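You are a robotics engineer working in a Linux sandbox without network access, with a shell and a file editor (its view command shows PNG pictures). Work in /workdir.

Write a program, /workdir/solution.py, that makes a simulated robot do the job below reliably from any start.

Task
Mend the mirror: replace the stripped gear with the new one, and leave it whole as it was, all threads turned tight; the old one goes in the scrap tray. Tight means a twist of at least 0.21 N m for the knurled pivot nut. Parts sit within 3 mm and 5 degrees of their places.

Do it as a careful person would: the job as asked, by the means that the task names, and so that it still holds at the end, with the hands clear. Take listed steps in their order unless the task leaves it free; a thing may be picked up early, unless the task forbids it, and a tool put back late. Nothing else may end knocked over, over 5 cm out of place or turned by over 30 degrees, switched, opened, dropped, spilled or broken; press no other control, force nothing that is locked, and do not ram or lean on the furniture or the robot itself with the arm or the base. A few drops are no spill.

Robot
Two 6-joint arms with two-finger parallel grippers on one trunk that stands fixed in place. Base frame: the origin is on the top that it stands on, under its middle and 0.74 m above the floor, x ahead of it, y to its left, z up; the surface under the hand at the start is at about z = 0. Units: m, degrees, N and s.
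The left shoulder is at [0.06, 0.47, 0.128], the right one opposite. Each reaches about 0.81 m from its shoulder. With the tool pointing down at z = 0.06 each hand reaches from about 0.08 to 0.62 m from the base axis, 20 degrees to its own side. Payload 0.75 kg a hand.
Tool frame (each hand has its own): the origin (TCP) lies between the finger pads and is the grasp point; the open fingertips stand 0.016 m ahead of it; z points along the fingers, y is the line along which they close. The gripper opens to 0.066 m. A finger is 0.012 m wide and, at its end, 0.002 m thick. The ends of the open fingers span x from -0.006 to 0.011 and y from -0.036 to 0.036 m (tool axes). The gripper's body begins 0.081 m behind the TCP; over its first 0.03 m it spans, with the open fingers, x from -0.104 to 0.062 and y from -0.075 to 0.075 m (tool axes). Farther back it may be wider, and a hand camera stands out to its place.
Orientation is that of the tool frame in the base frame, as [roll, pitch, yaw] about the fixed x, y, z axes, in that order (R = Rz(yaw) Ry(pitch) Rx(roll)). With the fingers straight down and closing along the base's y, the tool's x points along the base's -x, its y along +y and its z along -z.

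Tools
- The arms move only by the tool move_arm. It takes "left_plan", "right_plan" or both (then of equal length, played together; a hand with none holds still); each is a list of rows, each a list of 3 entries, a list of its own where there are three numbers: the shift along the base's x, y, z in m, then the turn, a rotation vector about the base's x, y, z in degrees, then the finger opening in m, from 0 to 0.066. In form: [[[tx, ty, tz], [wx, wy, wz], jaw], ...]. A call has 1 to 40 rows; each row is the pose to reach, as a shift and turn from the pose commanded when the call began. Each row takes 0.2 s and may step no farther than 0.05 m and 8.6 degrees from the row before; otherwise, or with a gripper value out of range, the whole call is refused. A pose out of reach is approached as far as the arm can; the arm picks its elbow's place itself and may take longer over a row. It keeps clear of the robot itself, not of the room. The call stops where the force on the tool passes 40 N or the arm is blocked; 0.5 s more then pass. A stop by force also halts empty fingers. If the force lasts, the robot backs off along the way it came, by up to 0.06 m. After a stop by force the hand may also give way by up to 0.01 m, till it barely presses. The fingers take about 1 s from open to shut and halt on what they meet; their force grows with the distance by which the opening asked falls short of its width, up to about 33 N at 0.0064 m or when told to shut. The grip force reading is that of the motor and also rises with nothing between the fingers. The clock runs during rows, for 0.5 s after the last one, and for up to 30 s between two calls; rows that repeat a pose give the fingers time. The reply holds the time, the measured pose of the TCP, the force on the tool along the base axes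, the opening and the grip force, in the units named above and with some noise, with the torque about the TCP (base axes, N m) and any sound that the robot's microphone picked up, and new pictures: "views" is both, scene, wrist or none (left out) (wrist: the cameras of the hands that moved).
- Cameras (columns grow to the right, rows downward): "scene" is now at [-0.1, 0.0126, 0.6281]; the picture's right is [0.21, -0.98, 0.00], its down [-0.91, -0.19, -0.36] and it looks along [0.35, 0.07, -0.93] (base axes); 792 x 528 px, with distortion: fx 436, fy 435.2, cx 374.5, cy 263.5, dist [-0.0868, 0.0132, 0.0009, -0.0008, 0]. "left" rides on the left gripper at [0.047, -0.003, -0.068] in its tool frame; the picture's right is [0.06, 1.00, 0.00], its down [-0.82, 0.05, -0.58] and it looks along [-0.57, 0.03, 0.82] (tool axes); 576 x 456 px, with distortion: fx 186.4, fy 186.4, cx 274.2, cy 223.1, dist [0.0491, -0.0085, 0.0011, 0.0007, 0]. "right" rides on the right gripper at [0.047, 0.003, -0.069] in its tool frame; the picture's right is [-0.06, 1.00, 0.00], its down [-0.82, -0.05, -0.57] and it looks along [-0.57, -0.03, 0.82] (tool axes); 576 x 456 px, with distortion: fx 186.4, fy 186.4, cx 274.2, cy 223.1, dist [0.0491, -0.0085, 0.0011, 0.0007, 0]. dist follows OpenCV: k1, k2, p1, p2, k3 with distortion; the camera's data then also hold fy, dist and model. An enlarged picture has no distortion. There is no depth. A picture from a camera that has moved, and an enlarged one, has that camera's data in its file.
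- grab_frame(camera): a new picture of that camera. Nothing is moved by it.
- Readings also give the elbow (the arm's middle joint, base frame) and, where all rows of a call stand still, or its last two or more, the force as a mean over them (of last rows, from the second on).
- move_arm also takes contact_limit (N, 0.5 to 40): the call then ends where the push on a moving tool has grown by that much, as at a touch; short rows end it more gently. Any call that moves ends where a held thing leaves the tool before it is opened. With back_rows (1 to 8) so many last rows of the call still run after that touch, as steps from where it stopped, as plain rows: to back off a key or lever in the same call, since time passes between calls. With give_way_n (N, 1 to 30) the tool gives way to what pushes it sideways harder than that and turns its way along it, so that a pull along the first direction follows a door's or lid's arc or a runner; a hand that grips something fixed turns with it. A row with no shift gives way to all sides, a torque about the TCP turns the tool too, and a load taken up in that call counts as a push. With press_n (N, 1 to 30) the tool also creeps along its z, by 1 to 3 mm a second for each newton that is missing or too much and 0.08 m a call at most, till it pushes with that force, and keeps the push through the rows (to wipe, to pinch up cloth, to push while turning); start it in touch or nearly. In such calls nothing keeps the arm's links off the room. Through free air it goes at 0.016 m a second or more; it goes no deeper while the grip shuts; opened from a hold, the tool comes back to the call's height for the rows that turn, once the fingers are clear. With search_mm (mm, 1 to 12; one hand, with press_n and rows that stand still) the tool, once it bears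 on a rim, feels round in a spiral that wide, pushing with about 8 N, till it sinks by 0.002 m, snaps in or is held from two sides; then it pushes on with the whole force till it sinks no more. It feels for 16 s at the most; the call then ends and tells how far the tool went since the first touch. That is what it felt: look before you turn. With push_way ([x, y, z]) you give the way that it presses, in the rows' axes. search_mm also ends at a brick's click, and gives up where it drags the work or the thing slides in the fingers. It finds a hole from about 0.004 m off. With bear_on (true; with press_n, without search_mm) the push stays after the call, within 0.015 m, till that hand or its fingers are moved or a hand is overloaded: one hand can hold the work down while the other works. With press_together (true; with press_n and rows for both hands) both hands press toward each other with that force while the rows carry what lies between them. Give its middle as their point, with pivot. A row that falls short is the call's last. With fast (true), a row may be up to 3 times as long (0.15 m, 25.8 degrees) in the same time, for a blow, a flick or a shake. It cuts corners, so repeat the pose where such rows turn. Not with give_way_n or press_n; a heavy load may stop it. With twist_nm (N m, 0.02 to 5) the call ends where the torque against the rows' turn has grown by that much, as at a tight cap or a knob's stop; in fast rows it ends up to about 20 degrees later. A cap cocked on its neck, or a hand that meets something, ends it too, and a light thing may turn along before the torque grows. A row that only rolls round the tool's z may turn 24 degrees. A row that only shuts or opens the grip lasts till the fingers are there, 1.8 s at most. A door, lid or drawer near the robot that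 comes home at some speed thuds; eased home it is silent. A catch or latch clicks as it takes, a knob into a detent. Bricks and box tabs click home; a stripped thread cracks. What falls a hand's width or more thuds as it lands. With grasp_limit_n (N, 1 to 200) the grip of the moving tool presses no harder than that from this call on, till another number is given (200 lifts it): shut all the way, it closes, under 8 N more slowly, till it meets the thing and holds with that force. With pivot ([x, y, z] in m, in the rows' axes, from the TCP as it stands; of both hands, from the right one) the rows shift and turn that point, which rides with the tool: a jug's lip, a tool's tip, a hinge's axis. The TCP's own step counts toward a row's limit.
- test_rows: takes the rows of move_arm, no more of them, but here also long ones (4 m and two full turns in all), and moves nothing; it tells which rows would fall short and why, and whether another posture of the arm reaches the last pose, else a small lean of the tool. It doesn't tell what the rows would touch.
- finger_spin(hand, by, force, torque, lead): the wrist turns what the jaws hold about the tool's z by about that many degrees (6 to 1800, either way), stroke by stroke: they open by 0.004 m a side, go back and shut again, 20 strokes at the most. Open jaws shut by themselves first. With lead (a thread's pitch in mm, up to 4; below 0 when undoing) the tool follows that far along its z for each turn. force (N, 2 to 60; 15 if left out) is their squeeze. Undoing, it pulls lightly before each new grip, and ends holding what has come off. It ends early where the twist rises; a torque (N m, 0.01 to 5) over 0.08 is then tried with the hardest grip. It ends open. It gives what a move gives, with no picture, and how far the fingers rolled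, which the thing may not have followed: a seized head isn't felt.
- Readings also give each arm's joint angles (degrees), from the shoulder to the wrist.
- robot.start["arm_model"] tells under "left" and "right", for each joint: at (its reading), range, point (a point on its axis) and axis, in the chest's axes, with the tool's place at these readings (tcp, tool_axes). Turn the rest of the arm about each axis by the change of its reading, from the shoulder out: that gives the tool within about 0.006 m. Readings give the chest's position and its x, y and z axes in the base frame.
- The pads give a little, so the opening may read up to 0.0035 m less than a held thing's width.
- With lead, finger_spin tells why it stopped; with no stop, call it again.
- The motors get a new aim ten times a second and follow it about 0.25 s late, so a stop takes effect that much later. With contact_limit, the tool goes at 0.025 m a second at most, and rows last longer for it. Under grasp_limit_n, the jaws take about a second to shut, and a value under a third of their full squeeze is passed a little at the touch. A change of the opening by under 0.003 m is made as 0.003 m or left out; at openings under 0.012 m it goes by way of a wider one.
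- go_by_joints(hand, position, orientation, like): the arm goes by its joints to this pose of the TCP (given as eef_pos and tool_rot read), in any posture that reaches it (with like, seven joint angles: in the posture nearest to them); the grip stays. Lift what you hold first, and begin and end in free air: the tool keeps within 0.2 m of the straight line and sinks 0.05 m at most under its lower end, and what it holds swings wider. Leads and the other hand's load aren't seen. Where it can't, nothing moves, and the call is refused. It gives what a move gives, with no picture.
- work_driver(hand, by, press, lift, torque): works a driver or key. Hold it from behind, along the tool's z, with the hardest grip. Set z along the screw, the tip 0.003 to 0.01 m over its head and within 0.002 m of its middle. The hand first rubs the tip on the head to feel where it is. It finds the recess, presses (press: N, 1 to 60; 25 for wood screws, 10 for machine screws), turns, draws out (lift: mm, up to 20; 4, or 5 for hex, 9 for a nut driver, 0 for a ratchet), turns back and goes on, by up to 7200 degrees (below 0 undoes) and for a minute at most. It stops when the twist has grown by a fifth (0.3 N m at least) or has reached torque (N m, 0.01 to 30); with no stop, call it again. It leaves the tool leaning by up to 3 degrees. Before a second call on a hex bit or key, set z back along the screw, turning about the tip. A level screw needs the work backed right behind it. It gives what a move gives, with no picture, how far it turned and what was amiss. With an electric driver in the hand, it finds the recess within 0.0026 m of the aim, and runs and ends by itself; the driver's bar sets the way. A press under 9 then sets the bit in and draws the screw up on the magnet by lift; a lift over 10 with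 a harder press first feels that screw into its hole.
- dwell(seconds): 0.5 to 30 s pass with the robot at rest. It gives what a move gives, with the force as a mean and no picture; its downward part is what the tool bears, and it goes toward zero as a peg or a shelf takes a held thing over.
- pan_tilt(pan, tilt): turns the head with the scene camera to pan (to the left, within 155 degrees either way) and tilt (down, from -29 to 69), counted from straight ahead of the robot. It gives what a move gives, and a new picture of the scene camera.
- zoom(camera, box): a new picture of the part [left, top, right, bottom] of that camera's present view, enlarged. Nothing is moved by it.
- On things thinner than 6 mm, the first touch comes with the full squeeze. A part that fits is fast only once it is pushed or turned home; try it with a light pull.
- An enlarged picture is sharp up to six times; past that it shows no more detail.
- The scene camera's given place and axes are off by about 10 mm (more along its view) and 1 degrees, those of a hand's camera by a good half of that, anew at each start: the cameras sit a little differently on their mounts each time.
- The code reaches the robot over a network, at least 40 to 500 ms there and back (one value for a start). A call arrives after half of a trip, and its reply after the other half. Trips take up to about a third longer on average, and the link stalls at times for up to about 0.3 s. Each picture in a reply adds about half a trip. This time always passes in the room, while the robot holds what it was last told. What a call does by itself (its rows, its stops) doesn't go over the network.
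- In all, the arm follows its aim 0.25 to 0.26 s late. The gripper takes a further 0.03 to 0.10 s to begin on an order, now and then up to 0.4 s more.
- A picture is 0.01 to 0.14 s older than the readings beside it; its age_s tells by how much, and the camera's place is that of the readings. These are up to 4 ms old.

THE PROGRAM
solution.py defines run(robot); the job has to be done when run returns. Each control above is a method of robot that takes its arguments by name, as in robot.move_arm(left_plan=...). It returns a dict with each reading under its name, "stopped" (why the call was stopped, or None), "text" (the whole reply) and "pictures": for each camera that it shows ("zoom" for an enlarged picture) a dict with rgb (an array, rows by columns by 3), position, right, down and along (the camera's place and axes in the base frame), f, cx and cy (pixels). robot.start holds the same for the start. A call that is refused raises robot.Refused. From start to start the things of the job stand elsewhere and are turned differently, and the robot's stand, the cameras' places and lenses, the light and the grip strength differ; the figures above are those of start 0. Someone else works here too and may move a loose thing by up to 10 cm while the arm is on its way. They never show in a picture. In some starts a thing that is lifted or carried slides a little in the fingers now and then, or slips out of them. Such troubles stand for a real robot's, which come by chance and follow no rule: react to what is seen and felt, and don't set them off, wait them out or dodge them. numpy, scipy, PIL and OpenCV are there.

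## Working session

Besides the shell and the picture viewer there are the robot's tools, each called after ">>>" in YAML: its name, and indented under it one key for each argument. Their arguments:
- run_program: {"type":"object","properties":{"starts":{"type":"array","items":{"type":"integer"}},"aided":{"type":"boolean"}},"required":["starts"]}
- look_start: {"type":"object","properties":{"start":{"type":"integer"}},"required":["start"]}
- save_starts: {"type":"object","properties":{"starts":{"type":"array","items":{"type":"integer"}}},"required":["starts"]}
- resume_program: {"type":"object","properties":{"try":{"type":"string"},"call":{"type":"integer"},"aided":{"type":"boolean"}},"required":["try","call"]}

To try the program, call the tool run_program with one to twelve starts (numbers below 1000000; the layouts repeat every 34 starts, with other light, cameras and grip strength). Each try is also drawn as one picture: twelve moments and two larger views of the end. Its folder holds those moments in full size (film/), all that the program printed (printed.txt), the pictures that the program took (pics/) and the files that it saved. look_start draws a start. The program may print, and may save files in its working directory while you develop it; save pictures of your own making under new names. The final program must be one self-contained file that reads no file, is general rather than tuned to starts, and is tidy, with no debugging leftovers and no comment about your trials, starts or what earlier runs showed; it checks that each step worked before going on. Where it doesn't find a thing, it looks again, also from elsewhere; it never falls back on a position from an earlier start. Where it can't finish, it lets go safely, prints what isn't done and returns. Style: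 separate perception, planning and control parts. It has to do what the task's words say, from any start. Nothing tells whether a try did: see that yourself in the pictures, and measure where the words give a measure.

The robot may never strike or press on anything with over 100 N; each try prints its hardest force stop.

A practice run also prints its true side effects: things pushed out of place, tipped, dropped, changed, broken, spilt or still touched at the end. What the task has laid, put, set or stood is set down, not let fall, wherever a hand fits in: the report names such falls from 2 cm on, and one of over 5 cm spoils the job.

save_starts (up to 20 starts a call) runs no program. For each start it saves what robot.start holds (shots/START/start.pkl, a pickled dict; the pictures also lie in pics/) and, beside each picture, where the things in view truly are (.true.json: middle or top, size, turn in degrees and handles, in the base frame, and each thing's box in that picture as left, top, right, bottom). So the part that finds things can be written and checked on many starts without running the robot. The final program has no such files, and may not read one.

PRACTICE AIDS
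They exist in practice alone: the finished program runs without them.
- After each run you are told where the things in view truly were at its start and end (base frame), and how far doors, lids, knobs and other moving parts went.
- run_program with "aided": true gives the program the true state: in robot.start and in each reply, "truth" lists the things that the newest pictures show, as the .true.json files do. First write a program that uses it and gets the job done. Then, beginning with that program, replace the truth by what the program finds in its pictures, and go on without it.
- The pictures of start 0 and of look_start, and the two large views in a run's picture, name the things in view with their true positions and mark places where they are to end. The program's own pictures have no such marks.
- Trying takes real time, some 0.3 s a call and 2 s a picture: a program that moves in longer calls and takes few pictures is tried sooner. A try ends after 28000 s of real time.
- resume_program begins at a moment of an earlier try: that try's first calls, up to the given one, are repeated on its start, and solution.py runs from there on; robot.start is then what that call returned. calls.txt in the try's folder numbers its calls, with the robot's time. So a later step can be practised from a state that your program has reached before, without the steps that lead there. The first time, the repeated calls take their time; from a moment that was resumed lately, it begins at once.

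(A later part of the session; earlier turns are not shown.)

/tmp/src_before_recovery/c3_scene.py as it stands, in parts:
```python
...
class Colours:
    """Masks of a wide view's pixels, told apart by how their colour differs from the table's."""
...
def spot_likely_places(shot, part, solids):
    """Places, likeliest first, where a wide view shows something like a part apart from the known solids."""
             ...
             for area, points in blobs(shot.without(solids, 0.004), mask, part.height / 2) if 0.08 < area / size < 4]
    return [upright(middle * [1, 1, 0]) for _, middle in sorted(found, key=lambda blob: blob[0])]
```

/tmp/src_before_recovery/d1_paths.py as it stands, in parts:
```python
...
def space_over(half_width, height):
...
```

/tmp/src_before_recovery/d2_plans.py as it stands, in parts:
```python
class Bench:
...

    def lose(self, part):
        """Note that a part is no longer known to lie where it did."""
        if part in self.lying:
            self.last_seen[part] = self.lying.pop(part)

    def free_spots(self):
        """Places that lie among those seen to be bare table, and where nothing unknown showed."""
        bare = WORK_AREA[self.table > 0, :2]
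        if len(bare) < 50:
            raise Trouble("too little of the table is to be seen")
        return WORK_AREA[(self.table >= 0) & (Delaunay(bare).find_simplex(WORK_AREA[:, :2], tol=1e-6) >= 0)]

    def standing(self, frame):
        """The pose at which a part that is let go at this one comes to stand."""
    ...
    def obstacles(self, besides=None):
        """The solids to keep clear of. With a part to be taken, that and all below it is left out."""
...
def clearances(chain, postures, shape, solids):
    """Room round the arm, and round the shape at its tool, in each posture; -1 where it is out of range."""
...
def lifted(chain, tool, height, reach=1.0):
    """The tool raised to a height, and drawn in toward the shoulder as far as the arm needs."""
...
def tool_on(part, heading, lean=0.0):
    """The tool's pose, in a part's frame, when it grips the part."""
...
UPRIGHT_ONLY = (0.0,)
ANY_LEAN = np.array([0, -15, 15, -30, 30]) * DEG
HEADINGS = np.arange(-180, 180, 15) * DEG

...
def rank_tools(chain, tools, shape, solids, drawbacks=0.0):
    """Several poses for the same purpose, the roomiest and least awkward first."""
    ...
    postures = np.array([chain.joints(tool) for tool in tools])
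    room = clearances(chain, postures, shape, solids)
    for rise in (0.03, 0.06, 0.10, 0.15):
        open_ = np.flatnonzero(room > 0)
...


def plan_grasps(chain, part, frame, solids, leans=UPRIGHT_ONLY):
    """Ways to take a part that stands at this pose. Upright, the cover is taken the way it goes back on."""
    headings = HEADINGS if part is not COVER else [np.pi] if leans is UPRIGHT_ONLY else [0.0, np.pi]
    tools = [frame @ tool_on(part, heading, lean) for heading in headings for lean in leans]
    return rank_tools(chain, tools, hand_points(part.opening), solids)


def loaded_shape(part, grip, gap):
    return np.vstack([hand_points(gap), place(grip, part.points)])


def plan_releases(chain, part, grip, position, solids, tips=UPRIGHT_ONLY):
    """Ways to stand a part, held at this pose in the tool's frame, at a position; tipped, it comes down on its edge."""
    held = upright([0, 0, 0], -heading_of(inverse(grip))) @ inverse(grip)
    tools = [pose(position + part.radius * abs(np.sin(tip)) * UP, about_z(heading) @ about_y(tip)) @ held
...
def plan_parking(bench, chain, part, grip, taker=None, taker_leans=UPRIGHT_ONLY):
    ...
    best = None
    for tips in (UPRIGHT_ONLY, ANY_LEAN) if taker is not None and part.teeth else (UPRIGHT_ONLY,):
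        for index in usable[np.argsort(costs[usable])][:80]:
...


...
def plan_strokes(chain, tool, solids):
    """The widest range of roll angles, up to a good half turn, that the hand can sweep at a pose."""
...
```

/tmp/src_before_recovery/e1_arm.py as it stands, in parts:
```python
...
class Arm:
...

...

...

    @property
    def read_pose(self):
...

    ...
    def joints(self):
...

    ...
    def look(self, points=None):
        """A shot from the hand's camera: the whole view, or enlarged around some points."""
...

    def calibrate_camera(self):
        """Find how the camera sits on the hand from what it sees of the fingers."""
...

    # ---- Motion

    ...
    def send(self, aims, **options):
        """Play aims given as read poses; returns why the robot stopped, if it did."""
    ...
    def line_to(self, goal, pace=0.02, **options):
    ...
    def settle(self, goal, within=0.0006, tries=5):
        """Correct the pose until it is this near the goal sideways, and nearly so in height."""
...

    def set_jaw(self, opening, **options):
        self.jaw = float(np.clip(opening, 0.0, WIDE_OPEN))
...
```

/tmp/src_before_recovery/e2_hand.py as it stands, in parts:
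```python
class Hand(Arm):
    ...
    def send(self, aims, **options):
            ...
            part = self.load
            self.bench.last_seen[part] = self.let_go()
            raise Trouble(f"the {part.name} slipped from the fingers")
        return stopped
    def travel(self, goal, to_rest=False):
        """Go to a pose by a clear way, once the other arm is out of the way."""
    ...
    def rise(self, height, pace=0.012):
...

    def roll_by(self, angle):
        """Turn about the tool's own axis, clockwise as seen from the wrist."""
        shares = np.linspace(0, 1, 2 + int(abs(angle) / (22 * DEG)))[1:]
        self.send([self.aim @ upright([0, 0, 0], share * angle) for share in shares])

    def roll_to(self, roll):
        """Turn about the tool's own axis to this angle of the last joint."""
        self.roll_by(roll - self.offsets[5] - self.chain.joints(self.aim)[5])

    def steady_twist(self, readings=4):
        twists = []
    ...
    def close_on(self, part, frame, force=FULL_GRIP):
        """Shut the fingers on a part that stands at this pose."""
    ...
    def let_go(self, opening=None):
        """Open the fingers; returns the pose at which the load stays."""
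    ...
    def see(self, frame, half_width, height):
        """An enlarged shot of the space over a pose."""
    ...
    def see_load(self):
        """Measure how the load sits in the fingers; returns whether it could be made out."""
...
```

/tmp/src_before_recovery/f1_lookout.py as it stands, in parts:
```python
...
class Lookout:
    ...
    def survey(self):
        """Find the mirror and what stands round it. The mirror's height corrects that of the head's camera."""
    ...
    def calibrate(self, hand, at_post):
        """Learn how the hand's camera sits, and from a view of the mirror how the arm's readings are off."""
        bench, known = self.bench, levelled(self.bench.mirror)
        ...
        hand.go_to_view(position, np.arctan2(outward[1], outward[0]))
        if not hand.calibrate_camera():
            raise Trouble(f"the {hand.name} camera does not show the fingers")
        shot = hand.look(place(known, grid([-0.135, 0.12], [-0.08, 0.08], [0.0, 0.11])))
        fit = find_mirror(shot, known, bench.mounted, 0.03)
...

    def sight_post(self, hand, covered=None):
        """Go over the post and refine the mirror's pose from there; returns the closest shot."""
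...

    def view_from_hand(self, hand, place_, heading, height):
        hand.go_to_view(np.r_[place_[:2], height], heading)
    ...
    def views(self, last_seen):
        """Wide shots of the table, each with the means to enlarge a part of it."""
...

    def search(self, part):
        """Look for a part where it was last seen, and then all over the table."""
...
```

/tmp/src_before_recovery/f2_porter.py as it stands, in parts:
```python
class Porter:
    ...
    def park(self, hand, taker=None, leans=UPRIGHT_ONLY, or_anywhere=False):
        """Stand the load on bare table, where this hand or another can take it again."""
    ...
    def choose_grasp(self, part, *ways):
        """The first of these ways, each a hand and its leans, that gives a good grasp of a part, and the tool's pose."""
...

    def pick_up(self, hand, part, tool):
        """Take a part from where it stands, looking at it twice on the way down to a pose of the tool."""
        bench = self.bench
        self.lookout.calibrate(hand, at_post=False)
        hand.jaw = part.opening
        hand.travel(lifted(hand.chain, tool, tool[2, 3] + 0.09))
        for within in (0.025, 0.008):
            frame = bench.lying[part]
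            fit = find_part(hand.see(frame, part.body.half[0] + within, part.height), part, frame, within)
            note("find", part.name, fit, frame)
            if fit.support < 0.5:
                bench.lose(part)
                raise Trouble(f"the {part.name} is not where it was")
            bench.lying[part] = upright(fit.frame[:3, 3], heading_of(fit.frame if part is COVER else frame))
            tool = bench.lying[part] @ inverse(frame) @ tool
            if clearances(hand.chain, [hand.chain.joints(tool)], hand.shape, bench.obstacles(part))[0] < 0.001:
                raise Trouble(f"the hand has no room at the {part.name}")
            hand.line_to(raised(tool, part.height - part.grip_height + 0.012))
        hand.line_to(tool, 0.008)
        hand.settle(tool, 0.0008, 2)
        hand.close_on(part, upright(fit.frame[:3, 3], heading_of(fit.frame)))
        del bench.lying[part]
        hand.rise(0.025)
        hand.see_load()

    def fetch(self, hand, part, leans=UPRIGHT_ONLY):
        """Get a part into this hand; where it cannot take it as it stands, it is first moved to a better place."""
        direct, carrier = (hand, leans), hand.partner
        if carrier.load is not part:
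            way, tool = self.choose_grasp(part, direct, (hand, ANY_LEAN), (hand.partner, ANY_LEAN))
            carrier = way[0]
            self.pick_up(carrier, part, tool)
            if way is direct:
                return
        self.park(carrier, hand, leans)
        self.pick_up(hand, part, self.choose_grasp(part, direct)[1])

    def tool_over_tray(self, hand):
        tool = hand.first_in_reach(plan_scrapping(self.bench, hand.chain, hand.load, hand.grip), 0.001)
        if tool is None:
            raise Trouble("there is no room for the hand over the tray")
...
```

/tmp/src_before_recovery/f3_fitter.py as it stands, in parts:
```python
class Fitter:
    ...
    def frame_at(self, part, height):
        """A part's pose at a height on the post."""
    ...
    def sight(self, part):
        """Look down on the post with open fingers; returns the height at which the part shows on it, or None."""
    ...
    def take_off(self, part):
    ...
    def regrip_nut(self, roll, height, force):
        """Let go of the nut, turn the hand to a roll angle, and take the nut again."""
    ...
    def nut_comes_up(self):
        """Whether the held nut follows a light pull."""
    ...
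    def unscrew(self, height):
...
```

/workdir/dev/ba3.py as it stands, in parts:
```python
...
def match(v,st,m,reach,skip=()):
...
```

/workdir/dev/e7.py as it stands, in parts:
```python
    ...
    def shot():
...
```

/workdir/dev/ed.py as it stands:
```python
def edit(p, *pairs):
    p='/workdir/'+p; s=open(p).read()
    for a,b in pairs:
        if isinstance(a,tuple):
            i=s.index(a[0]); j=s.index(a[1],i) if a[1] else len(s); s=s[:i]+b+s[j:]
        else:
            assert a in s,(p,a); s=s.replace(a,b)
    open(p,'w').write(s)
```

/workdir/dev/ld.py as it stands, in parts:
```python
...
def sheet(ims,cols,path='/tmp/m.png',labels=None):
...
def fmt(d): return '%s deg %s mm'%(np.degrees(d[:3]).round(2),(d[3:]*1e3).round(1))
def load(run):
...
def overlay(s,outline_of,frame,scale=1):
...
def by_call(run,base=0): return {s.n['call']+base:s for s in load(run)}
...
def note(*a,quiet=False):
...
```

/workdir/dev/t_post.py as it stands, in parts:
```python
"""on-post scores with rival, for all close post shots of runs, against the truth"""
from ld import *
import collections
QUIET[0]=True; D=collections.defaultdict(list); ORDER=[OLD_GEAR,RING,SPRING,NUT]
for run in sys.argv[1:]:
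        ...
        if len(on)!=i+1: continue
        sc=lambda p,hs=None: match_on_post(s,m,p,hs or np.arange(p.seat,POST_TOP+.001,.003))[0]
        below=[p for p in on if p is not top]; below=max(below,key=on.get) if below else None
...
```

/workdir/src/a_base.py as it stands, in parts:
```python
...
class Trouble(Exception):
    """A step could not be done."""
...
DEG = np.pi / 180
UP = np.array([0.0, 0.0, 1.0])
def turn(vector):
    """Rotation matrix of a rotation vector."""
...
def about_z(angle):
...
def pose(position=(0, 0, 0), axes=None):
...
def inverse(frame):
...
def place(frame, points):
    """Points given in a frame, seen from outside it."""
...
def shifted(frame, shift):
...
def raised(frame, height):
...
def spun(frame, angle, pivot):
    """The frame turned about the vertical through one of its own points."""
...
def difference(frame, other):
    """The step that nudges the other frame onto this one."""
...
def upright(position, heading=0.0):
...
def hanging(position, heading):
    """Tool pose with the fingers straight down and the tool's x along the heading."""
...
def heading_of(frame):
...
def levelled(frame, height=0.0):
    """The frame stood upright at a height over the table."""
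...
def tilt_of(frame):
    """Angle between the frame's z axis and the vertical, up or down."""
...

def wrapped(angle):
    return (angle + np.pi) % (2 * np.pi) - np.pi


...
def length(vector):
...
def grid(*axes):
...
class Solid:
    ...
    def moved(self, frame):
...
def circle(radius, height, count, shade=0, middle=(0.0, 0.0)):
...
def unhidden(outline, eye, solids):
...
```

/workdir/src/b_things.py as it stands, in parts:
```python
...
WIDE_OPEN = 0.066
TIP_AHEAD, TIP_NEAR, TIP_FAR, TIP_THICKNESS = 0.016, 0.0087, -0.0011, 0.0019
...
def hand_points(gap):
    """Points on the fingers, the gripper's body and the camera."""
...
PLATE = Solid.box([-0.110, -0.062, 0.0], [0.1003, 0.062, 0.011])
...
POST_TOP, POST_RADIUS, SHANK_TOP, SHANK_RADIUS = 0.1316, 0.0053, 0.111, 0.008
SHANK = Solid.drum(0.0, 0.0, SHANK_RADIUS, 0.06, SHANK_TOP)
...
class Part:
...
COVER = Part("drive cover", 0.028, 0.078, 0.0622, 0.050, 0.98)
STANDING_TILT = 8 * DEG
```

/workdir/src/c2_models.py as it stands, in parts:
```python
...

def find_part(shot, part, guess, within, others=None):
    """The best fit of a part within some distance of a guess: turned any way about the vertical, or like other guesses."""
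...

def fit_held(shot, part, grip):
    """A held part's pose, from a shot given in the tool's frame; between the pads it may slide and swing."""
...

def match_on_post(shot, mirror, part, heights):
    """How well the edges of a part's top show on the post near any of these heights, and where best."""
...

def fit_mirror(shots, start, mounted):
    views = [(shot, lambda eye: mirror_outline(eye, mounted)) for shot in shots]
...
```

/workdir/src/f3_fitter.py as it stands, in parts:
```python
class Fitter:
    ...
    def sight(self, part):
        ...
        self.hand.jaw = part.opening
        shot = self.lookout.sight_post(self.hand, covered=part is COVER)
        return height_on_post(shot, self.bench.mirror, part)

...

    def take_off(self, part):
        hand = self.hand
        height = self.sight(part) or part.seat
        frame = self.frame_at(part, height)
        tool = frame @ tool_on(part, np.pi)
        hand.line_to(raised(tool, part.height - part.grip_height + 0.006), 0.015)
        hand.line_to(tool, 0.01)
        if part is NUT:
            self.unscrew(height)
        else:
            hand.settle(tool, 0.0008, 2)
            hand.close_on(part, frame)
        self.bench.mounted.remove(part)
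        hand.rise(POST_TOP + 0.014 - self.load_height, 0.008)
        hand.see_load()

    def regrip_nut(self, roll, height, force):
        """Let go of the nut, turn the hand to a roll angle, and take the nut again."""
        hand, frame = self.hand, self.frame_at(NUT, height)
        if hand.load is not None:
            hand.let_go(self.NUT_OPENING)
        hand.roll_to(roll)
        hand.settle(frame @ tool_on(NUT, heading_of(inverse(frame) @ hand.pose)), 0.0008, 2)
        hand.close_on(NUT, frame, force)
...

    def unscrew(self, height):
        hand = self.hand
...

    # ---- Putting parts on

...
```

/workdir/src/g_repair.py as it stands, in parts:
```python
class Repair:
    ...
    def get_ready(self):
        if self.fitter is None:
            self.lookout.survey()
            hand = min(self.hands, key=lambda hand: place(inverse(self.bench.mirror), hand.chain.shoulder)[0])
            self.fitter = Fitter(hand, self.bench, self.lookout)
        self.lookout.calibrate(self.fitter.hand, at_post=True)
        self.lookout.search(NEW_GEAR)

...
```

```bash
cd /workdir/dev; python3 - <<'E'
from ed import edit
edit('src/c2_models.py',
(('def match_on_post','def fit_mirror'),'''def shows_spring_top(shot, mirror):
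    """Whether the green of the spring's top coil shows all round the post."""
    coil = unhidden(circle(0.0123, SPRING.seat + 0.021, 36), place(inverse(mirror), shot.eye), [THREAD])
    share = Colours(shot).green[shot.cells(shot.project(place(mirror, coil[:, :3])))].mean()
    note("coil", float(share))
    return share > 0.65


def height_on_post(shot, mirror, part):
    """How high a part sits on the post, going by the edges of its top; None if it does not show there."""
    def top_outline(eye, height):
        outline = part_outline(part, eye)
        post = [solid.moved(pose([0, 0, -height])) for solid in (SHANK, THREAD)]
        return outline if part is COVER else unhidden(outline[outline[:, 2] > part.height - 0.002], eye, post)

    if part in (SPRING, NUT) and shows_spring_top(shot, mirror):
        return SPRING.seat if part is SPRING else None
    if part is SPRING:
        return None
    spread = [0.03] * 3 + [0.003] * 3 if part is COVER else [0.005, 0.005, 0.1, 0.0007, 0.0007, 0.002]
    matches = [(0.0, None)]
    for height, phase in product(np.arange(part.seat, POST_TOP + 0.001, 0.003), part.phases):
        start = mirror @ raised(part.mounted, height - part.seat) @ upright([0, 0, 0], phase)
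        fit = fit_outline([(shot, partial(top_outline, height=height))], start, spread, (12, 8, 5, 3, 2, 2))
        found, share = inverse(mirror) @ fit.frame, fit.support * min(1.0, fit.seen / 40)
        if length((found - part.mounted)[:2, 3]) < 0.004:
            seated = abs(found[2, 3] - part.seat) < SEATED_WITHIN
            matches.append((1.4 * share, part.seat) if seated else (share, found[2, 3]))
    share, height = max(matches, key=lambda match: match[0])
    note("on post", part.name, share, height and round(1e3 * (height - part.seat), 1))
    return height if share > (0.3 if part is NUT else 0.75) else None


'''))
edit('dev/t_post.py',(("        sc=lambda",None),'''        for p,h in [(top,on[top])]+([(ORDER[i+1],None)] if i<3 else []):
            LAST.clear(); r=height_on_post(s,m,p); D[p.name,'absent' if h is None else 'raised' if h>p.seat+.003 else 'seated'].append((LAST.get('coil',-1),LAST.get('on post',-1),r is not None,0 if r is None or h is None else 1e3*(r-h)))
for k in sorted(D):
    v=np.array(D[k],float); print(k,len(v),'coil',np.percentile(v[:,0],[0,50,100]).round(2),'share',np.percentile(v[:,1],[0,50,100]).round(2),'accepted',v[:,2].sum(),'err',np.percentile(v[:,3],[0,10,50,90,100]).round(1))
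'''),("QUIET[0]=True;","LAST={}\ndef note(*a): LAST[a[0]]=a[1] if a[0]=='coil' else a[2]\n"),("\n D=coll","\nD=coll"))
E
sed -i 's/^from ld import \*/exec(open("ld.py").read())/' t_post.py; time python3 t_post.py $(cd ../runs; ls -d 026_* 025_start{1,2,3,4,5,6,7,9,13,15})
```

```text
('new gear', 'seated') 11 coil [-1. -1. -1.] share [1.34 1.38 1.39] accepted 11.0 err [-0.5 -0.5 -0.5 -0.5 -0.5]
('pivot nut', 'absent') 32 coil [0.91 0.97 1.  ] share [-1. -1. -1.] accepted 0.0 err [0. 0. 0. 0. 0.]
('pivot nut', 'raised') 40 coil [0.   0.   0.44] share [0.35 0.73 1.02] accepted 40.0 err [-10.2  -0.9   0.9   1.7   2. ]
('pivot nut', 'seated') 33 coil [0. 0. 0.] share [1.07 1.18 1.31] accepted 33.0 err [-0.2 -0.2 -0.2 -0.2 -0.2]
('pivot spring', 'absent') 30 coil [0. 0. 0.] share [-1. -1. -1.] accepted 0.0 err [0. 0. 0. 0. 0.]
('pivot spring', 'seated') 32 coil [0.91 0.97 1.  ] share [-1. -1. -1.] accepted 32.0 err [0. 0. 0. 0. 0.]
('stripped gear', 'seated') 26 coil [-1. -1. -1.] share [0.96 1.09 1.16] accepted 26.0 err [-0.5 -0.5 -0.5 -0.5 -0.5]
('thrust ring', 'absent') 37 coil [-1. -1. -1.] share [0.39 0.5  0.7 ] accepted 0.0 err [0. 0. 0. 0. 0.]
('thrust ring', 'seated') 30 coil [-1. -1. -1.] share [1.07 1.22 1.31] accepted 30.0 err [0. 0. 0. 0. 0.]
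real	1m56.846s
user	1m56.067s
sys	0m0.602s
```

```bash
cd /workdir/dev; python3 - <<'E'
from ed import edit
edit('src/b_things.py',('STANDING_TILT = 8 * DEG\n',''))
edit('src/a_base.py',('''def wrapped(angle):
    return (angle + np.pi) % (2 * np.pi) - np.pi
''','''def is_level(frame):
    return tilt_of(frame) < 1e-4
'''))
edit('src/c2_models.py',
('''            seated = abs(found[2, 3] - part.seat) < SEATED_WITHIN
            matches.append((1.4 * share, part.seat) if seated else (share, found[2, 3]))''',
'''            seated = abs(found[2, 3] - part.seat) < SEATED_WITHIN and share > 0.55
            matches.append((1.4 * share, part.seat) if seated else (share, found[2, 3]))'''),
(('def find_part','def fit_held'),'''def find_part(shot, part, guess, within, guesses=None):
    """The best fit of a part within some distance of a guess, or of any of several; a level guess stays level."""
    level = is_level(guess) and guesses is None
    if guesses is None:
        turns = [0.0] if level and part is not COVER else np.arange(-75, 91, 15) * DEG
        guesses = [spun(guess, angle, part.height / 2 * UP) for angle in turns]
    spread = [0.02 if level else 0.1] * 2 + [0.1, 0.02, 0.02, 0.008]
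    rough = search_outline(shot, partial(part_outline, part, teeth=False), guesses, (within, 0.008), spread)
    fits = [fit_part([shot], part, start, spread, (10, 7, 5, 3, 2, 2)) for start in (guess, *(f.frame for f in rough))]
    best = max(fits, key=lambda fit: fit.merit)
    return Fit(levelled(best.frame, best.frame[2, 3]), best.support, best.seen) if level else best


def recognise(shot, part, spot, within):
    """A part's pose if it shows near a spot, where it may stand or lie on its side; else None."""
    for stance in (np.eye(4),) if part is COVER else (np.eye(4), part.on_side):
        fit = find_part(shot, part, spot @ stance, within)
        note("search", part.name, fit, spot @ stance, spot[:3, 3])
        if fit.merit > 0.68 * part.likeness:
            return fit.frame
    return None


def find_on_plate(shot, mirror, part):
    """A part's pose if it stands on the mirror's plate beside the drive; else None."""
    spots = grid([-0.04, 0.0, 0.04, 0.08], [-0.05, 0.05], [PLATE.top])
    best = max((find_part(shot, part, mirror @ pose(spot), 0.02) for spot in place(np.eye(4), spots)),
               key=lambda fit: fit.merit)
    note("on plate", part.name, best)
    return best.frame if best.merit > 0.68 * part.likeness else None


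def find_loose_cover(shot, mirror):
    """The cover's pose if it has come down on the drive, however askew; else None."""
    seat = mirror @ raised(COVER.mounted, 0.006)
    tips = [np.zeros(3), *(15 * DEG * np.vstack([np.eye(3)[:2], -np.eye(3)[:2]]))]
    guesses = [seat @ pose(0.06 * length(tip) * UP, about_z(angle) @ turn(tip))
               for tip in tips for angle in np.arange(-30, 31, 15) * DEG]
    fit = find_part(shot, COVER, seat, 0.03, guesses)
    note("loose cover", fit, seat)
    return fit.frame if fit.support > 0.62 else None


'''),
('''    spots = grid([-0.04, 0.0, 0.04, 0.08], [-0.05, 0.05], [PLATE.top])
    best = max((find_part(shot, part, mirror @ pose(spot), 0.02) for spot in place(np.eye(4), spots)),
               key=lambda fit: fit.merit)
''','''    spots = place(mirror, grid([-0.04, 0.0, 0.04, 0.08], [-0.05, 0.05], [PLATE.top]))
    best = max((find_part(shot, part, upright(spot), 0.02) for spot in spots), key=lambda fit: fit.merit)
'''))
E
grep -n "wrapped" ../src/*.py; cat > t_fall.py <<'E'
exec(open('ld.py').read())
ims=[];labels=[]
def show(s,p,f,l): ims.append(cv2.resize(overlay(s,lambda e:part_outline(p,e),f),None,fx=.7,fy=.7,interpolation=cv2.INTER_AREA)); labels.append(l)
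def true(run,c,p):
    LOG,_=pickle.load(open(f'/workdir/runs/{run}/log.pkl','rb')); return [t for k in range(c-6,c) for t in LOG[k][2].get('truth') or [] if t['name'].endswith(p.name)][-1]
for run,c,p in [('026_start34',197,OLD_GEAR),('026_start34',206,OLD_GEAR),('026_start34',210,OLD_GEAR),('026_start35',112,NUT)]:
    s=by_call(run)[c]; t=true(run,c,p); spot=upright(np.array(t['centre'])*[1,1,0]); t0=time.time()
    f=find_part(s,p,spot@p.on_side,.025); print(run,c,'%.2f %.2f'%(f.support,f.merit),(place(f.frame,p.height/2*UP)-t['centre']).round(3),np.degrees(tilt_of(f.frame)).round(),'%.1fs'%(time.time()-t0)); show(s,p,f.frame,'%s %d %.2f'%(run,c,f.support))
for run,c in [('025_start11',30),('025_start11',17),('026_start53',274),('026_start53',275),('026_start35',112),('026_start35',262),('026_start44',219),('026_start39',319)]:
    S=by_call(run)
    if c not in S: continue
    s=S[c]; t0=time.time(); m=s.n['mirror']; seat=m@raised(COVER.mounted,.006); F=[]
    def note(*a): F.append(a[1])
    find_loose_cover(s,m); f=F[-1]; print(run,c,'%.2f/%d'%(f.support,f.seen),fmt(difference(inverse(m)@f.frame,COVER.mounted)),'%.1fs'%(time.time()-t0)); show(s,COVER,f.frame,'%s %d %.2f'%(run,c,f.support))
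sheet(ims,4,labels=labels)
E
python3 t_fall.py
```

```text
026_start34 197 0.74 0.66 [0.006 0.007 0.001] 89.0 2.6s
026_start34 206 0.70 0.62 [ 0.009  0.    -0.003] 90.0 1.5s
026_start34 210 0.73 0.65 [0.007 0.013 0.004] 89.0 1.3s
026_start35 112 0.83 0.76 [0.006 0.01  0.003] 89.0 0.7s
025_start11 30 0.77/124 [ 0.62  0.38 14.27] deg [-1.8 -0.3  6.2] mm 3.8s
025_start11 17 1.00/34 [15.   -0.01 -0.14] deg [  0.5 -23.3  21.7] mm 9.0s
026_start53 275 0.89/192 [ 0.84 -0.1  -0.29] deg [-1.7  1.1  0. ] mm 3.5s
026_start35 112 0.75/114 [ 7.78 -1.39 -0.06] deg [-36.2  11.5  11.3] mm 3.5s
026_start35 262 0.71/167 [ 0.04 -7.61 -3.13] deg [ -7.3  -7.4 -11.6] mm 0.6s
026_start44 219 0.96/78 [ 0.26 16.78 -1.63] deg [32.1 -1.4 29.8] mm 0.5s
026_start39 319 0.77/124 [-4.33 -0.77  0.07] deg [-25.7  -0.4  21.7] mm 3.8s
```

View /tmp/m.png

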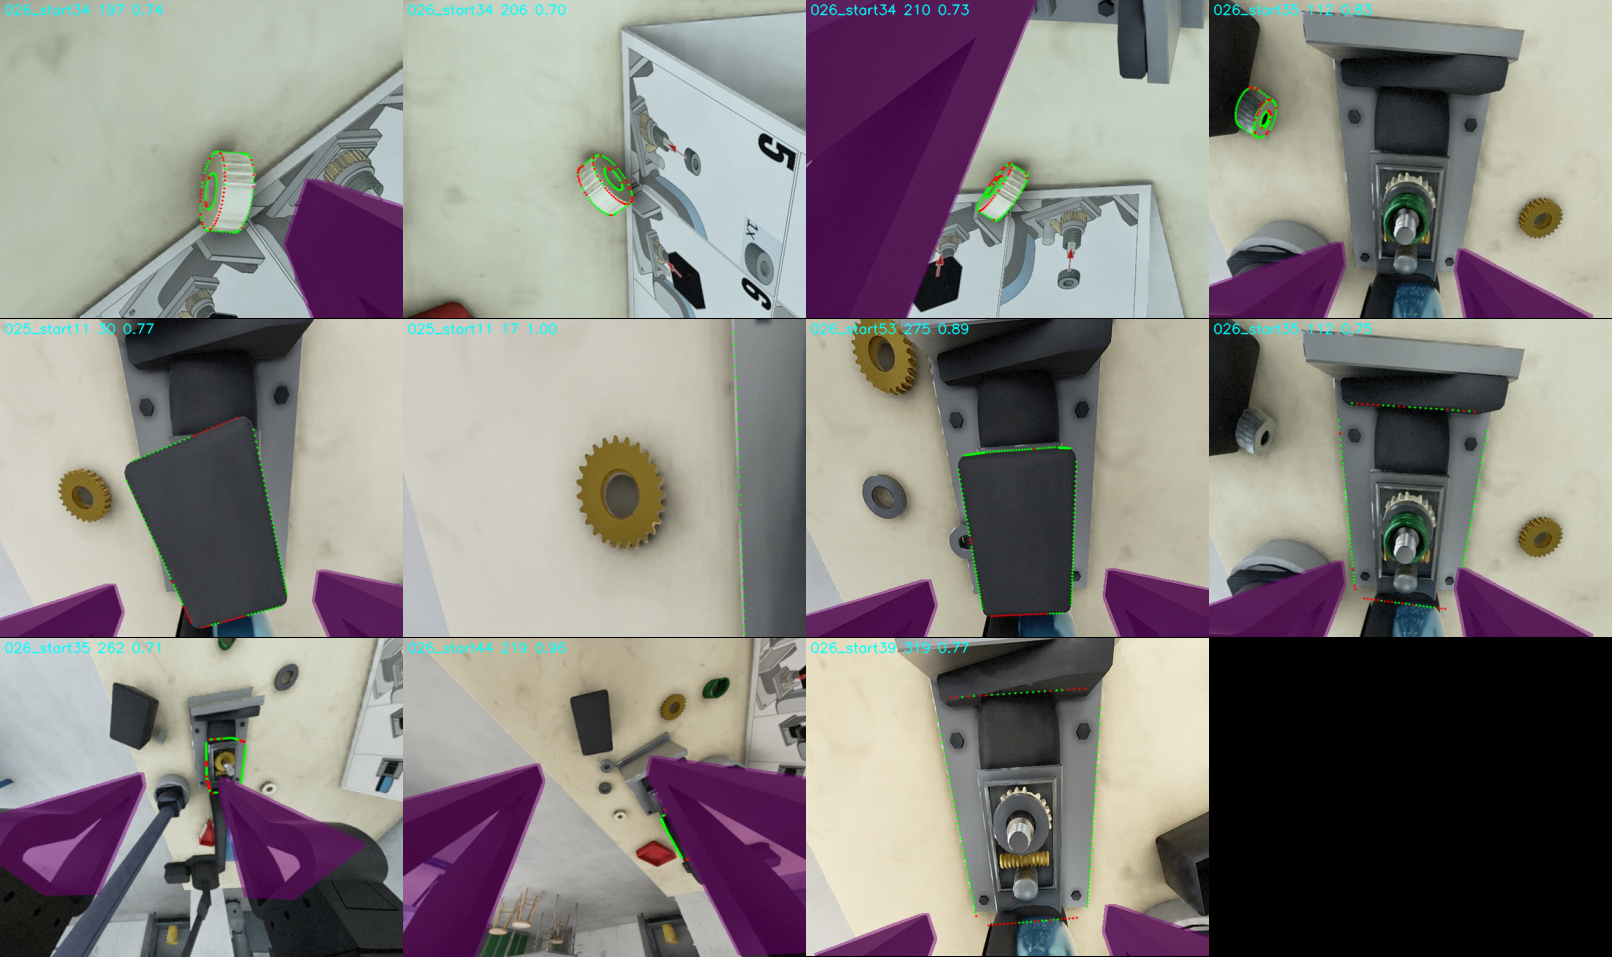

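```bash
cd /workdir/dev; python3 - <<'E'
from ed import edit
edit('src/c2_models.py',
('''def find_part(shot''','''def has_plain_top(shot, cover):
    """Whether the top of the cover at this pose is all of one tone, as it has to be."""
    top = grid(np.linspace(-0.034, 0.034, 9), np.linspace(-0.02, 0.02, 6), [COVER.height])
    pixels = shot.project(place(cover, top))
    tones = shot.tone[shot.cells(pixels[shot.shows(pixels)])].mean(1)
    return len(tones) > 10 and np.ptp(np.percentile(tones, [5, 95])) < 0.15


def find_part(shot'''),
('''    best = max(fits, key=lambda fit: fit.merit)
    return Fit(levelled''','''    best = max((fit for fit in fits if part is not COVER or has_plain_top(shot, fit.frame)),
               key=lambda fit: fit.merit, default=Fit(guess, 0.0, 0))
    return Fit(levelled'''))
E
python3 t_fall.py | tail -7; python3 - <<'E'
exec(open('ld.py').read())
top = grid(np.linspace(-0.034, 0.034, 9), np.linspace(-0.02, 0.02, 6), [COVER.height]); V=[]
for d in sorted(glob.glob('../runs/02[56]_*')):
    run=d.split('/')[-1]
    try: S=load(run)
    except Exception: continue
    v=[]
    for s in S:
        n=s.n
        f=n['lying'].get('drive cover') if n['tag']=='put on the drive cover' else n['mirror']@COVER.mounted if 'drive cover' in n['mounted'] and n['tag']=='take off the drive cover' else None
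        if f is None or n['load'] or length((f-s.tool)[:2,3])>.03: continue
        px=s.project(place(f,top)); t=s.tone[s.cells(px[s.shows(px)])].mean(1)
        if len(t)>10: v.append(np.ptp(np.percentile(t,[5,95])))
    V+=v
print(len(V),np.percentile(V,[0,50,90,100]).round(3))
E
```

```text
025_start11 30 0.77/124 [ 0.62  0.38 14.27] deg [-1.8 -0.3  6.2] mm 3.8s
025_start11 17 0.00/0 [0. 0. 0.] deg [-0. -0.  6.] mm 9.3s
026_start53 275 0.89/192 [ 0.84 -0.1  -0.29] deg [-1.7  1.1  0. ] mm 3.9s
026_start35 112 0.00/0 [0. 0. 0.] deg [-0.  0.  6.] mm 3.7s
026_start35 262 0.00/0 [0. 0. 0.] deg [-0.  0.  6.] mm 0.7s
026_start44 219 0.00/0 [0. 0. 0.] deg [0. 0. 6.] mm 0.5s
026_start39 319 0.00/0 [0. 0. 0.] deg [-0.  0.  6.] mm 4.5s
64 [0.03  0.052 0.092 0.449]
```

```bash
cd /workdir/dev; python3 - <<'E'
exec(open('ld.py').read())
top = grid(np.linspace(-0.034, 0.034, 9), np.linspace(-0.02, 0.02, 6), [COVER.height]); ims=[];labels=[]
for d in sorted(glob.glob('../runs/02[56]_*')):
    run=d.split('/')[-1]
    try: S=load(run)
    except Exception: continue
    for s in S:
        n=s.n
        f=n['lying'].get('drive cover') if n['tag']=='put on the drive cover' else n['mirror']@COVER.mounted if 'drive cover' in n['mounted'] and n['tag']=='take off the drive cover' else None
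        if f is None or n['load'] or length((f-s.tool)[:2,3])>.03: continue
        px=s.project(place(f,top)); t=s.tone[s.cells(px[s.shows(px)])].mean(1)
        if len(t)>10 and np.ptp(np.percentile(t,[5,95]))>.085: print(run,n['call'],n['tag'],np.ptp(np.percentile(t,[5,95])).round(3), round(find_part(s,COVER,levelled(f,f[2,3]),.025).support,2))
E
python3 - <<'E'
from ed import edit
edit('src/d2_plans.py',
(('    def lose(self, part):','    def free_spots'),'''    def lose(self, part):
        """Note that a part is no longer known to be where it was."""
        if part in self.lying:
            self.last_seen[part] = self.lying.pop(part)
        if part in self.mounted:
            self.mounted.remove(part)
            self.last_seen[part] = self.mirror @ part.mounted

    def over_drive(self, frame):
        return length((frame - self.mirror)[:2, 3]) < 0.06

'''),
('''    room = clearances(chain, postures, shape, solids)
    for rise''','''    room = np.where(tools[:, 2, 2] < -np.cos(STEEPEST_LEAN), clearances(chain, postures, shape, solids), -1.0)
    for rise'''),
('''HEADINGS = np''','''STEEPEST_LEAN = 40 * DEG
HEADINGS = np'''),
(('def plan_grasps','def loaded_shape'),'''def plan_grasps(chain, part, frame, solids, leans=UPRIGHT_ONLY):
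    """Ways to take a part at this pose. Upright, the cover is taken the way it goes back on."""
    if part is COVER or is_level(frame):
        headings = HEADINGS if part is not COVER else [np.pi] if leans is UPRIGHT_ONLY else [0.0, np.pi]
        tools = [frame @ tool_on(part, heading, lean) for heading in headings for lean in leans]
    elif leans is UPRIGHT_ONLY:
        return []
    else:
        tools = [end @ tool_on(part, np.arctan2(end[2, 1], end[2, 0]), lean * DEG) @ upright([0, 0, 0], roll)
                 for end in (frame, frame @ part.flip) for lean in (55, 65) for roll in (0.0, np.pi)]
    return rank_tools(chain, tools, hand_points(part.opening), solids)


'''),
('if taker is not None and part.teeth else','if taker is not None and part is not COVER else'))
edit('src/e1_arm.py',
(('    def calibrate_camera','    # ---- Motion'),'''    def see_fingers(self):
        """Where the fingers truly are in the supposed tool frame, from shots at two openings."""
        shots, gaps = [], []
        for gap in (0.028, WIDE_OPEN):
            self.set_jaw(gap)
            shot = self.look(place(self.pose, grid([-0.022, 0.016], [-0.04, 0.04], [-0.005, TIP_AHEAD])))
            shot.frame, shot.free[:] = self.given_mount, True
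            shots.append(shot)
            gaps.append(self.gap)
        return find_fingers(shots, gaps)

    def calibrate_camera(self):
        """Find how the camera sits on the hand; where the fingers show badly, try another background."""
        fits = [self.see_fingers()]
        for angle in np.array([45, -90, 135]) * DEG:
            if fits[-1].support > 0.85:
                break
            self.roll_by(angle)
            fits.append(self.see_fingers())
        best = max(fits, key=lambda fit: fit.support)
        note("fingers", self.name, [round(f.support, 2) for f in fits])
        if best.support < 0.6:
            raise Trouble(f"the {self.name} camera does not show the fingers")
        self.mount = inverse(best.frame) @ self.given_mount

'''),
('''    def set_jaw(''','''    def roll_by(self, angle):
        """Turn about the tool's own axis, clockwise as seen from the wrist."""
        shares = np.linspace(0, 1, 2 + int(abs(angle) / (22 * DEG)))[1:]
        self.send([self.aim @ upright([0, 0, 0], share * angle) for share in shares])

    def roll_to(self, roll):
        """Turn about the tool's own axis to this angle of the last joint."""
        self.roll_by(roll - self.offsets[5] - self.chain.joints(self.aim)[5])

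    def set_jaw('''))
edit('src/e2_hand.py',
(('    def roll_by','    def steady_twist'),''),
('''            self.bench.last_seen[part] = self.let_go()
''','''            self.bench.lose(part)
            self.bench.last_seen[part] = self.let_go()
'''))
edit('src/f1_lookout.py',
('''        """Learn how the hand's camera sits, and from a view of the mirror how the arm's readings are off."""''','''        """Learn from a view of the mirror how the arm's readings are off."""'''),
('''        if not hand.calibrate_camera():
            raise Trouble(f"the {hand.name} camera does not show the fingers")
''',''),
(('    def sight_post','    def view_from_hand'),'''    def view_drive(self, hand, covered):
        """Go over the drive; returns a shot of it and the plate."""
        mirror = self.bench.mirror
        hand.travel(mirror @ hanging([0.016, 0, 0.21] if covered else [0, 0, 0.18], np.pi))
        return hand.look(place(mirror, grid([-0.10, 0.10], [-0.065, 0.065], [0.01, 0.09])), past_load=True)

    def sight_post(self, hand):
        """Go over the post and refine the mirror's pose from there; returns the shots, the closest last."""
        bench = self.bench
        shots = [self.view_drive(hand, COVER in bench.mounted)]
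        if COVER not in bench.mounted:
            shots.append(hand.see(raised(bench.mirror, 0.07), 0.028, 0.075))
        fit = fit_mirror(shots, bench.mirror, bench.mounted)
        note("sight post", "", fit, bench.mirror)
        if fit.support < 0.4:
            raise Trouble("the hand's camera has lost the mirror")
        bench.mirror = fit.frame
        return shots

    def search_mirror(self, hand, part):
        """Look for a fallen part on the drive and on the plate; returns whether it is there."""
        bench, hand.jaw = self.bench, part.opening
        if part is COVER:
            frame = find_loose_cover(self.view_drive(hand, covered=True), bench.mirror)
        else:
            wide, close = self.sight_post(hand)
            if height_on_post(close, bench.mirror, part):
                bench.mounted.append(part)
                return True
            frame = find_on_plate(wide, bench.mirror, part)
        if frame is not None:
            bench.lying[part] = frame
        return frame is not None

'''),
(('    def search(self',None),'''    def search_table(self, part):
        """Look for a part where it was last seen, and then all over the table; returns whether it is there."""
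        bench, last_seen = self.bench, self.bench.last_seen.get(part)
        heading = 0.0 if last_seen is None else heading_of(last_seen)
        for shot, enlarge in self.views(last_seen):
            for spot in spot_likely_places(shot, part, bench.obstacles())[:5]:
                spot = upright(spot, heading)
                close = enlarge(place(spot, space_over(part.body.half[0] + 0.03, part.height)))
                frame = recognise(close, part, spot, 0.025)
                if frame is not None:
                    bench.lying[part] = bench.standing(frame) if is_level(frame) else frame
                    return True
        return False
'''))
edit('src/c3_scene.py',('return [upright(middle * [1, 1, 0]) for','return [middle * [1, 1, 0] for'))
edit('src/f2_porter.py',
(('    def pick_up','    def tool_over_tray'),'''    def pick_up(self, hand, part, tool):
        """Take a part from where it lies, looking at it twice on the way down to a pose of the tool."""
        bench = self.bench
        self.lookout.calibrate(hand, at_post=False)
        hand.jaw = part.opening
        hand.travel(lifted(hand.chain, tool, tool[2, 3] + 0.09))
        for within in (0.025, 0.008):
            known = bench.lying[part]
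            fit = find_part(hand.see(known, part.body.half[0] + within, part.height), part, known, within)
            note("find", part.name, fit, known)
            if fit.support < 0.58 * part.likeness:
                bench.lose(part)
                raise Trouble(f"the {part.name} is not where it was")
            bench.lying[part] = frame = fit.frame
            if is_level(known) and part is not COVER:
                tool = shifted(tool, (frame - known)[:3, 3])
            else:
                tool = frame @ inverse(known) @ tool
            if clearances(hand.chain, [hand.chain.joints(tool)], hand.shape, bench.obstacles(part))[0] < 0.001:
                raise Trouble(f"the hand has no room at the {part.name}")
            hand.line_to(raised(tool, place(frame, part.points)[:, 2].max() + TIP_AHEAD + 0.012 - tool[2, 3]))
        hand.line_to(tool, 0.008)
        hand.settle(tool, 0.0008, 2)
        bench.lose(part)
        hand.close_on(part, frame if frame[:3, 2] @ tool[:3, 2] < 0 else frame @ part.flip)
        hand.rise(POST_TOP + 0.02 - frame[2, 3] if bench.over_drive(frame) and frame[2, 3] < POST_TOP else 0.025)
        hand.see_load()

    def fetch(self, hand, part, leans=UPRIGHT_ONLY):
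        """Get a part into this hand; where it cannot take it as it lies, it is first moved to a better place."""
        direct, carrier = (hand, leans), hand.partner
        if carrier.load is not part:
            way, tool = self.choose_grasp(part, direct, (hand, ANY_LEAN), (hand.partner, ANY_LEAN))
            carrier = way[0]
            self.pick_up(carrier, part, tool)
            if way is direct:
                return
        self.park(carrier, hand, leans)
        self.pick_up(hand, part, self.choose_grasp(part, direct)[1])

'''))
edit('src/f3_fitter.py',
('''        shot = self.lookout.sight_post(self.hand, covered=part is COVER)
        return height_on_post(shot, self.bench.mirror, part)''','''        return height_on_post(self.lookout.sight_post(self.hand)[-1], self.bench.mirror, part)'''),
(('    def take_off','    def regrip_nut'),'''    def take_off(self, part):
        hand, bench = self.hand, self.bench
        seen = self.sight(part)
        height = seen or part.seat
        frame = self.frame_at(part, height)
        tool = frame @ tool_on(part, np.pi)
        hand.line_to(raised(tool, part.height - part.grip_height + 0.006), 0.015)
        hand.line_to(tool, 0.01)
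        hand.settle(tool, 0.0008, 2)
        try:
            hand.close_on(part, frame)
        except Trouble:
            bench.lose(part)
            raise
        if part is NUT:
            self.unscrew(height, may_be_loose=NUT in bench.last_seen or height > NUT.seat)
        hand.rise(POST_TOP + 0.014 - self.load_height, 0.008)
        if self.load_height < POST_TOP:
            raise Trouble(f"the {part.name} sticks on the post")
        bench.mounted.remove(part)
        hand.see_load()

'''),
('''        seen = self.sight(part)
        height = seen or part.seat
''','''        height = self.sight(part) or part.seat
'''),
(('    def unscrew','    # ---- Putting parts on'),'''    def unscrew(self, height, may_be_loose):
        """Turn the held nut back, stroke by stroke, until it can be lifted."""
        hand = self.hand
        if may_be_loose and self.nut_comes_up():
            return
        low, high = plan_strokes(hand.chain, hand.pose, self.bench.obstacles(NUT))
        for _ in range(int(12 * 2 * np.pi / (high - low))):
            self.regrip_nut(high, height, hand.FULL_GRIP)
            hand.roll_to(low)
            if hand.twist > -0.22:
                height = min(self.NUT_FREE, height + (high - low) / (2 * np.pi) * self.PITCH)
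            hand.grip = inverse(hand.pose) @ self.frame_at(NUT, height)
            note("stroke", height, hand.twist, quiet=True)
            if (may_be_loose or height > self.NUT_FREE - 0.002) and self.nut_comes_up():
                return
        raise Trouble("the nut does not come off")

'''))
edit('src/g_repair.py',
('''        if self.fitter is None:
            self.lookout.survey()
''','''        if self.fitter is None:
            for hand in self.hands:
                hand.calibrate_camera()
            self.lookout.survey()
'''),
(('        self.lookout.search(NEW_GEAR)','    @property'),'''        if not self.lookout.search_table(NEW_GEAR):
            raise Trouble("the new gear is not to be found")

    def locate(self, part):
        """Make sure that a part's whereabouts are known; one that fell may have come down on the mirror."""
        bench = self.bench
        if part in bench.mounted or part in bench.lying or any(hand.load is part for hand in self.hands):
            return
        searches = [self.lookout.search_table]
        if COVER not in bench.mounted:
            first = bench.over_drive(bench.last_seen[part])
            searches.insert(0 if first else 1, partial(self.lookout.search_mirror, self.fitter.hand))
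        if not any(search(part) for search in searches):
            raise Trouble(f"the {part.name} is not to be found")

    def remove(self, part):
        hand, bench = self.fitter.hand, self.bench
        self.locate(part)
        if part in bench.mounted:
            self.fitter.take_off(part)
        elif part in bench.lying and bench.over_drive(bench.lying[part]):
            self.porter.fetch(hand, part, ANY_LEAN)
        if hand.load is part:
            self.porter.park(hand, self.scrapper if part is OLD_GEAR else None, ANY_LEAN, or_anywhere=True)

'''))
E
grep -n "last_seen\|\.lose(" ../src/*.py
```

```text
025_start15 431 put on the drive cover 0.095 0.99
025_start5 441 put on the drive cover 0.085 1.0
025_start6 544 put on the drive cover 0.089 0.99
026_start35 249 put on the drive cover 0.088 1.0
026_start36 277 put on the drive cover 0.091 0.97
026_start40 268 put on the drive cover 0.103 1.0
026_start45 272 put on the drive cover 0.093 0.99
026_start50 228 put on the drive cover 0.086 1.0
026_start51 251 put on the drive cover 0.449 0.99
026_start51 253 put on the drive cover 0.096 1.0
026_start52 26 take off the drive cover 0.094 0.88
026_start53 262 put on the drive cover 0.099 1.0
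../src/d2_plans.py:13:        self.last_seen = {}
../src/d2_plans.py:18:            self.last_seen[part] = self.lying.pop(part)
../src/d2_plans.py:21:            self.last_seen[part] = self.mirror @ part.mounted
../src/e2_hand.py:32:            self.bench.lose(part)
../src/e2_hand.py:33:            self.bench.last_seen[part] = self.let_go()
../src/f1_lookout.py:123:    def views(self, last_seen):
../src/f1_lookout.py:126:        if last_seen is not None and hands:
../src/f1_lookout.py:128:            yield self.view_from_hand(hands[0], last_seen[:3, 3], heading_of(hands[0].pose), 0.26)
../src/f1_lookout.py:138:        bench, last_seen = self.bench, self.bench.last_seen.get(part)
../src/f1_lookout.py:139:        heading = 0.0 if last_seen is None else heading_of(last_seen)
../src/f1_lookout.py:140:        for shot, enlarge in self.views(last_seen):
../src/f2_porter.py:51:        bench.lose(part)
../src/f2_porter.py:65:                bench.lose(part)
../src/f2_porter.py:77:        bench.lose(part)
../src/f2_porter.py:125:        bench.lose(part)
../src/f2_porter.py:126:        guess = bench.last_seen[part]
../src/f3_fitter.py:42:            bench.lose(part)
../src/f3_fitter.py:45:            self.unscrew(height, may_be_loose=NUT in bench.last_seen or height > NUT.seat)
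../src/g_repair.py:43:            first = bench.over_drive(bench.last_seen[part])
```

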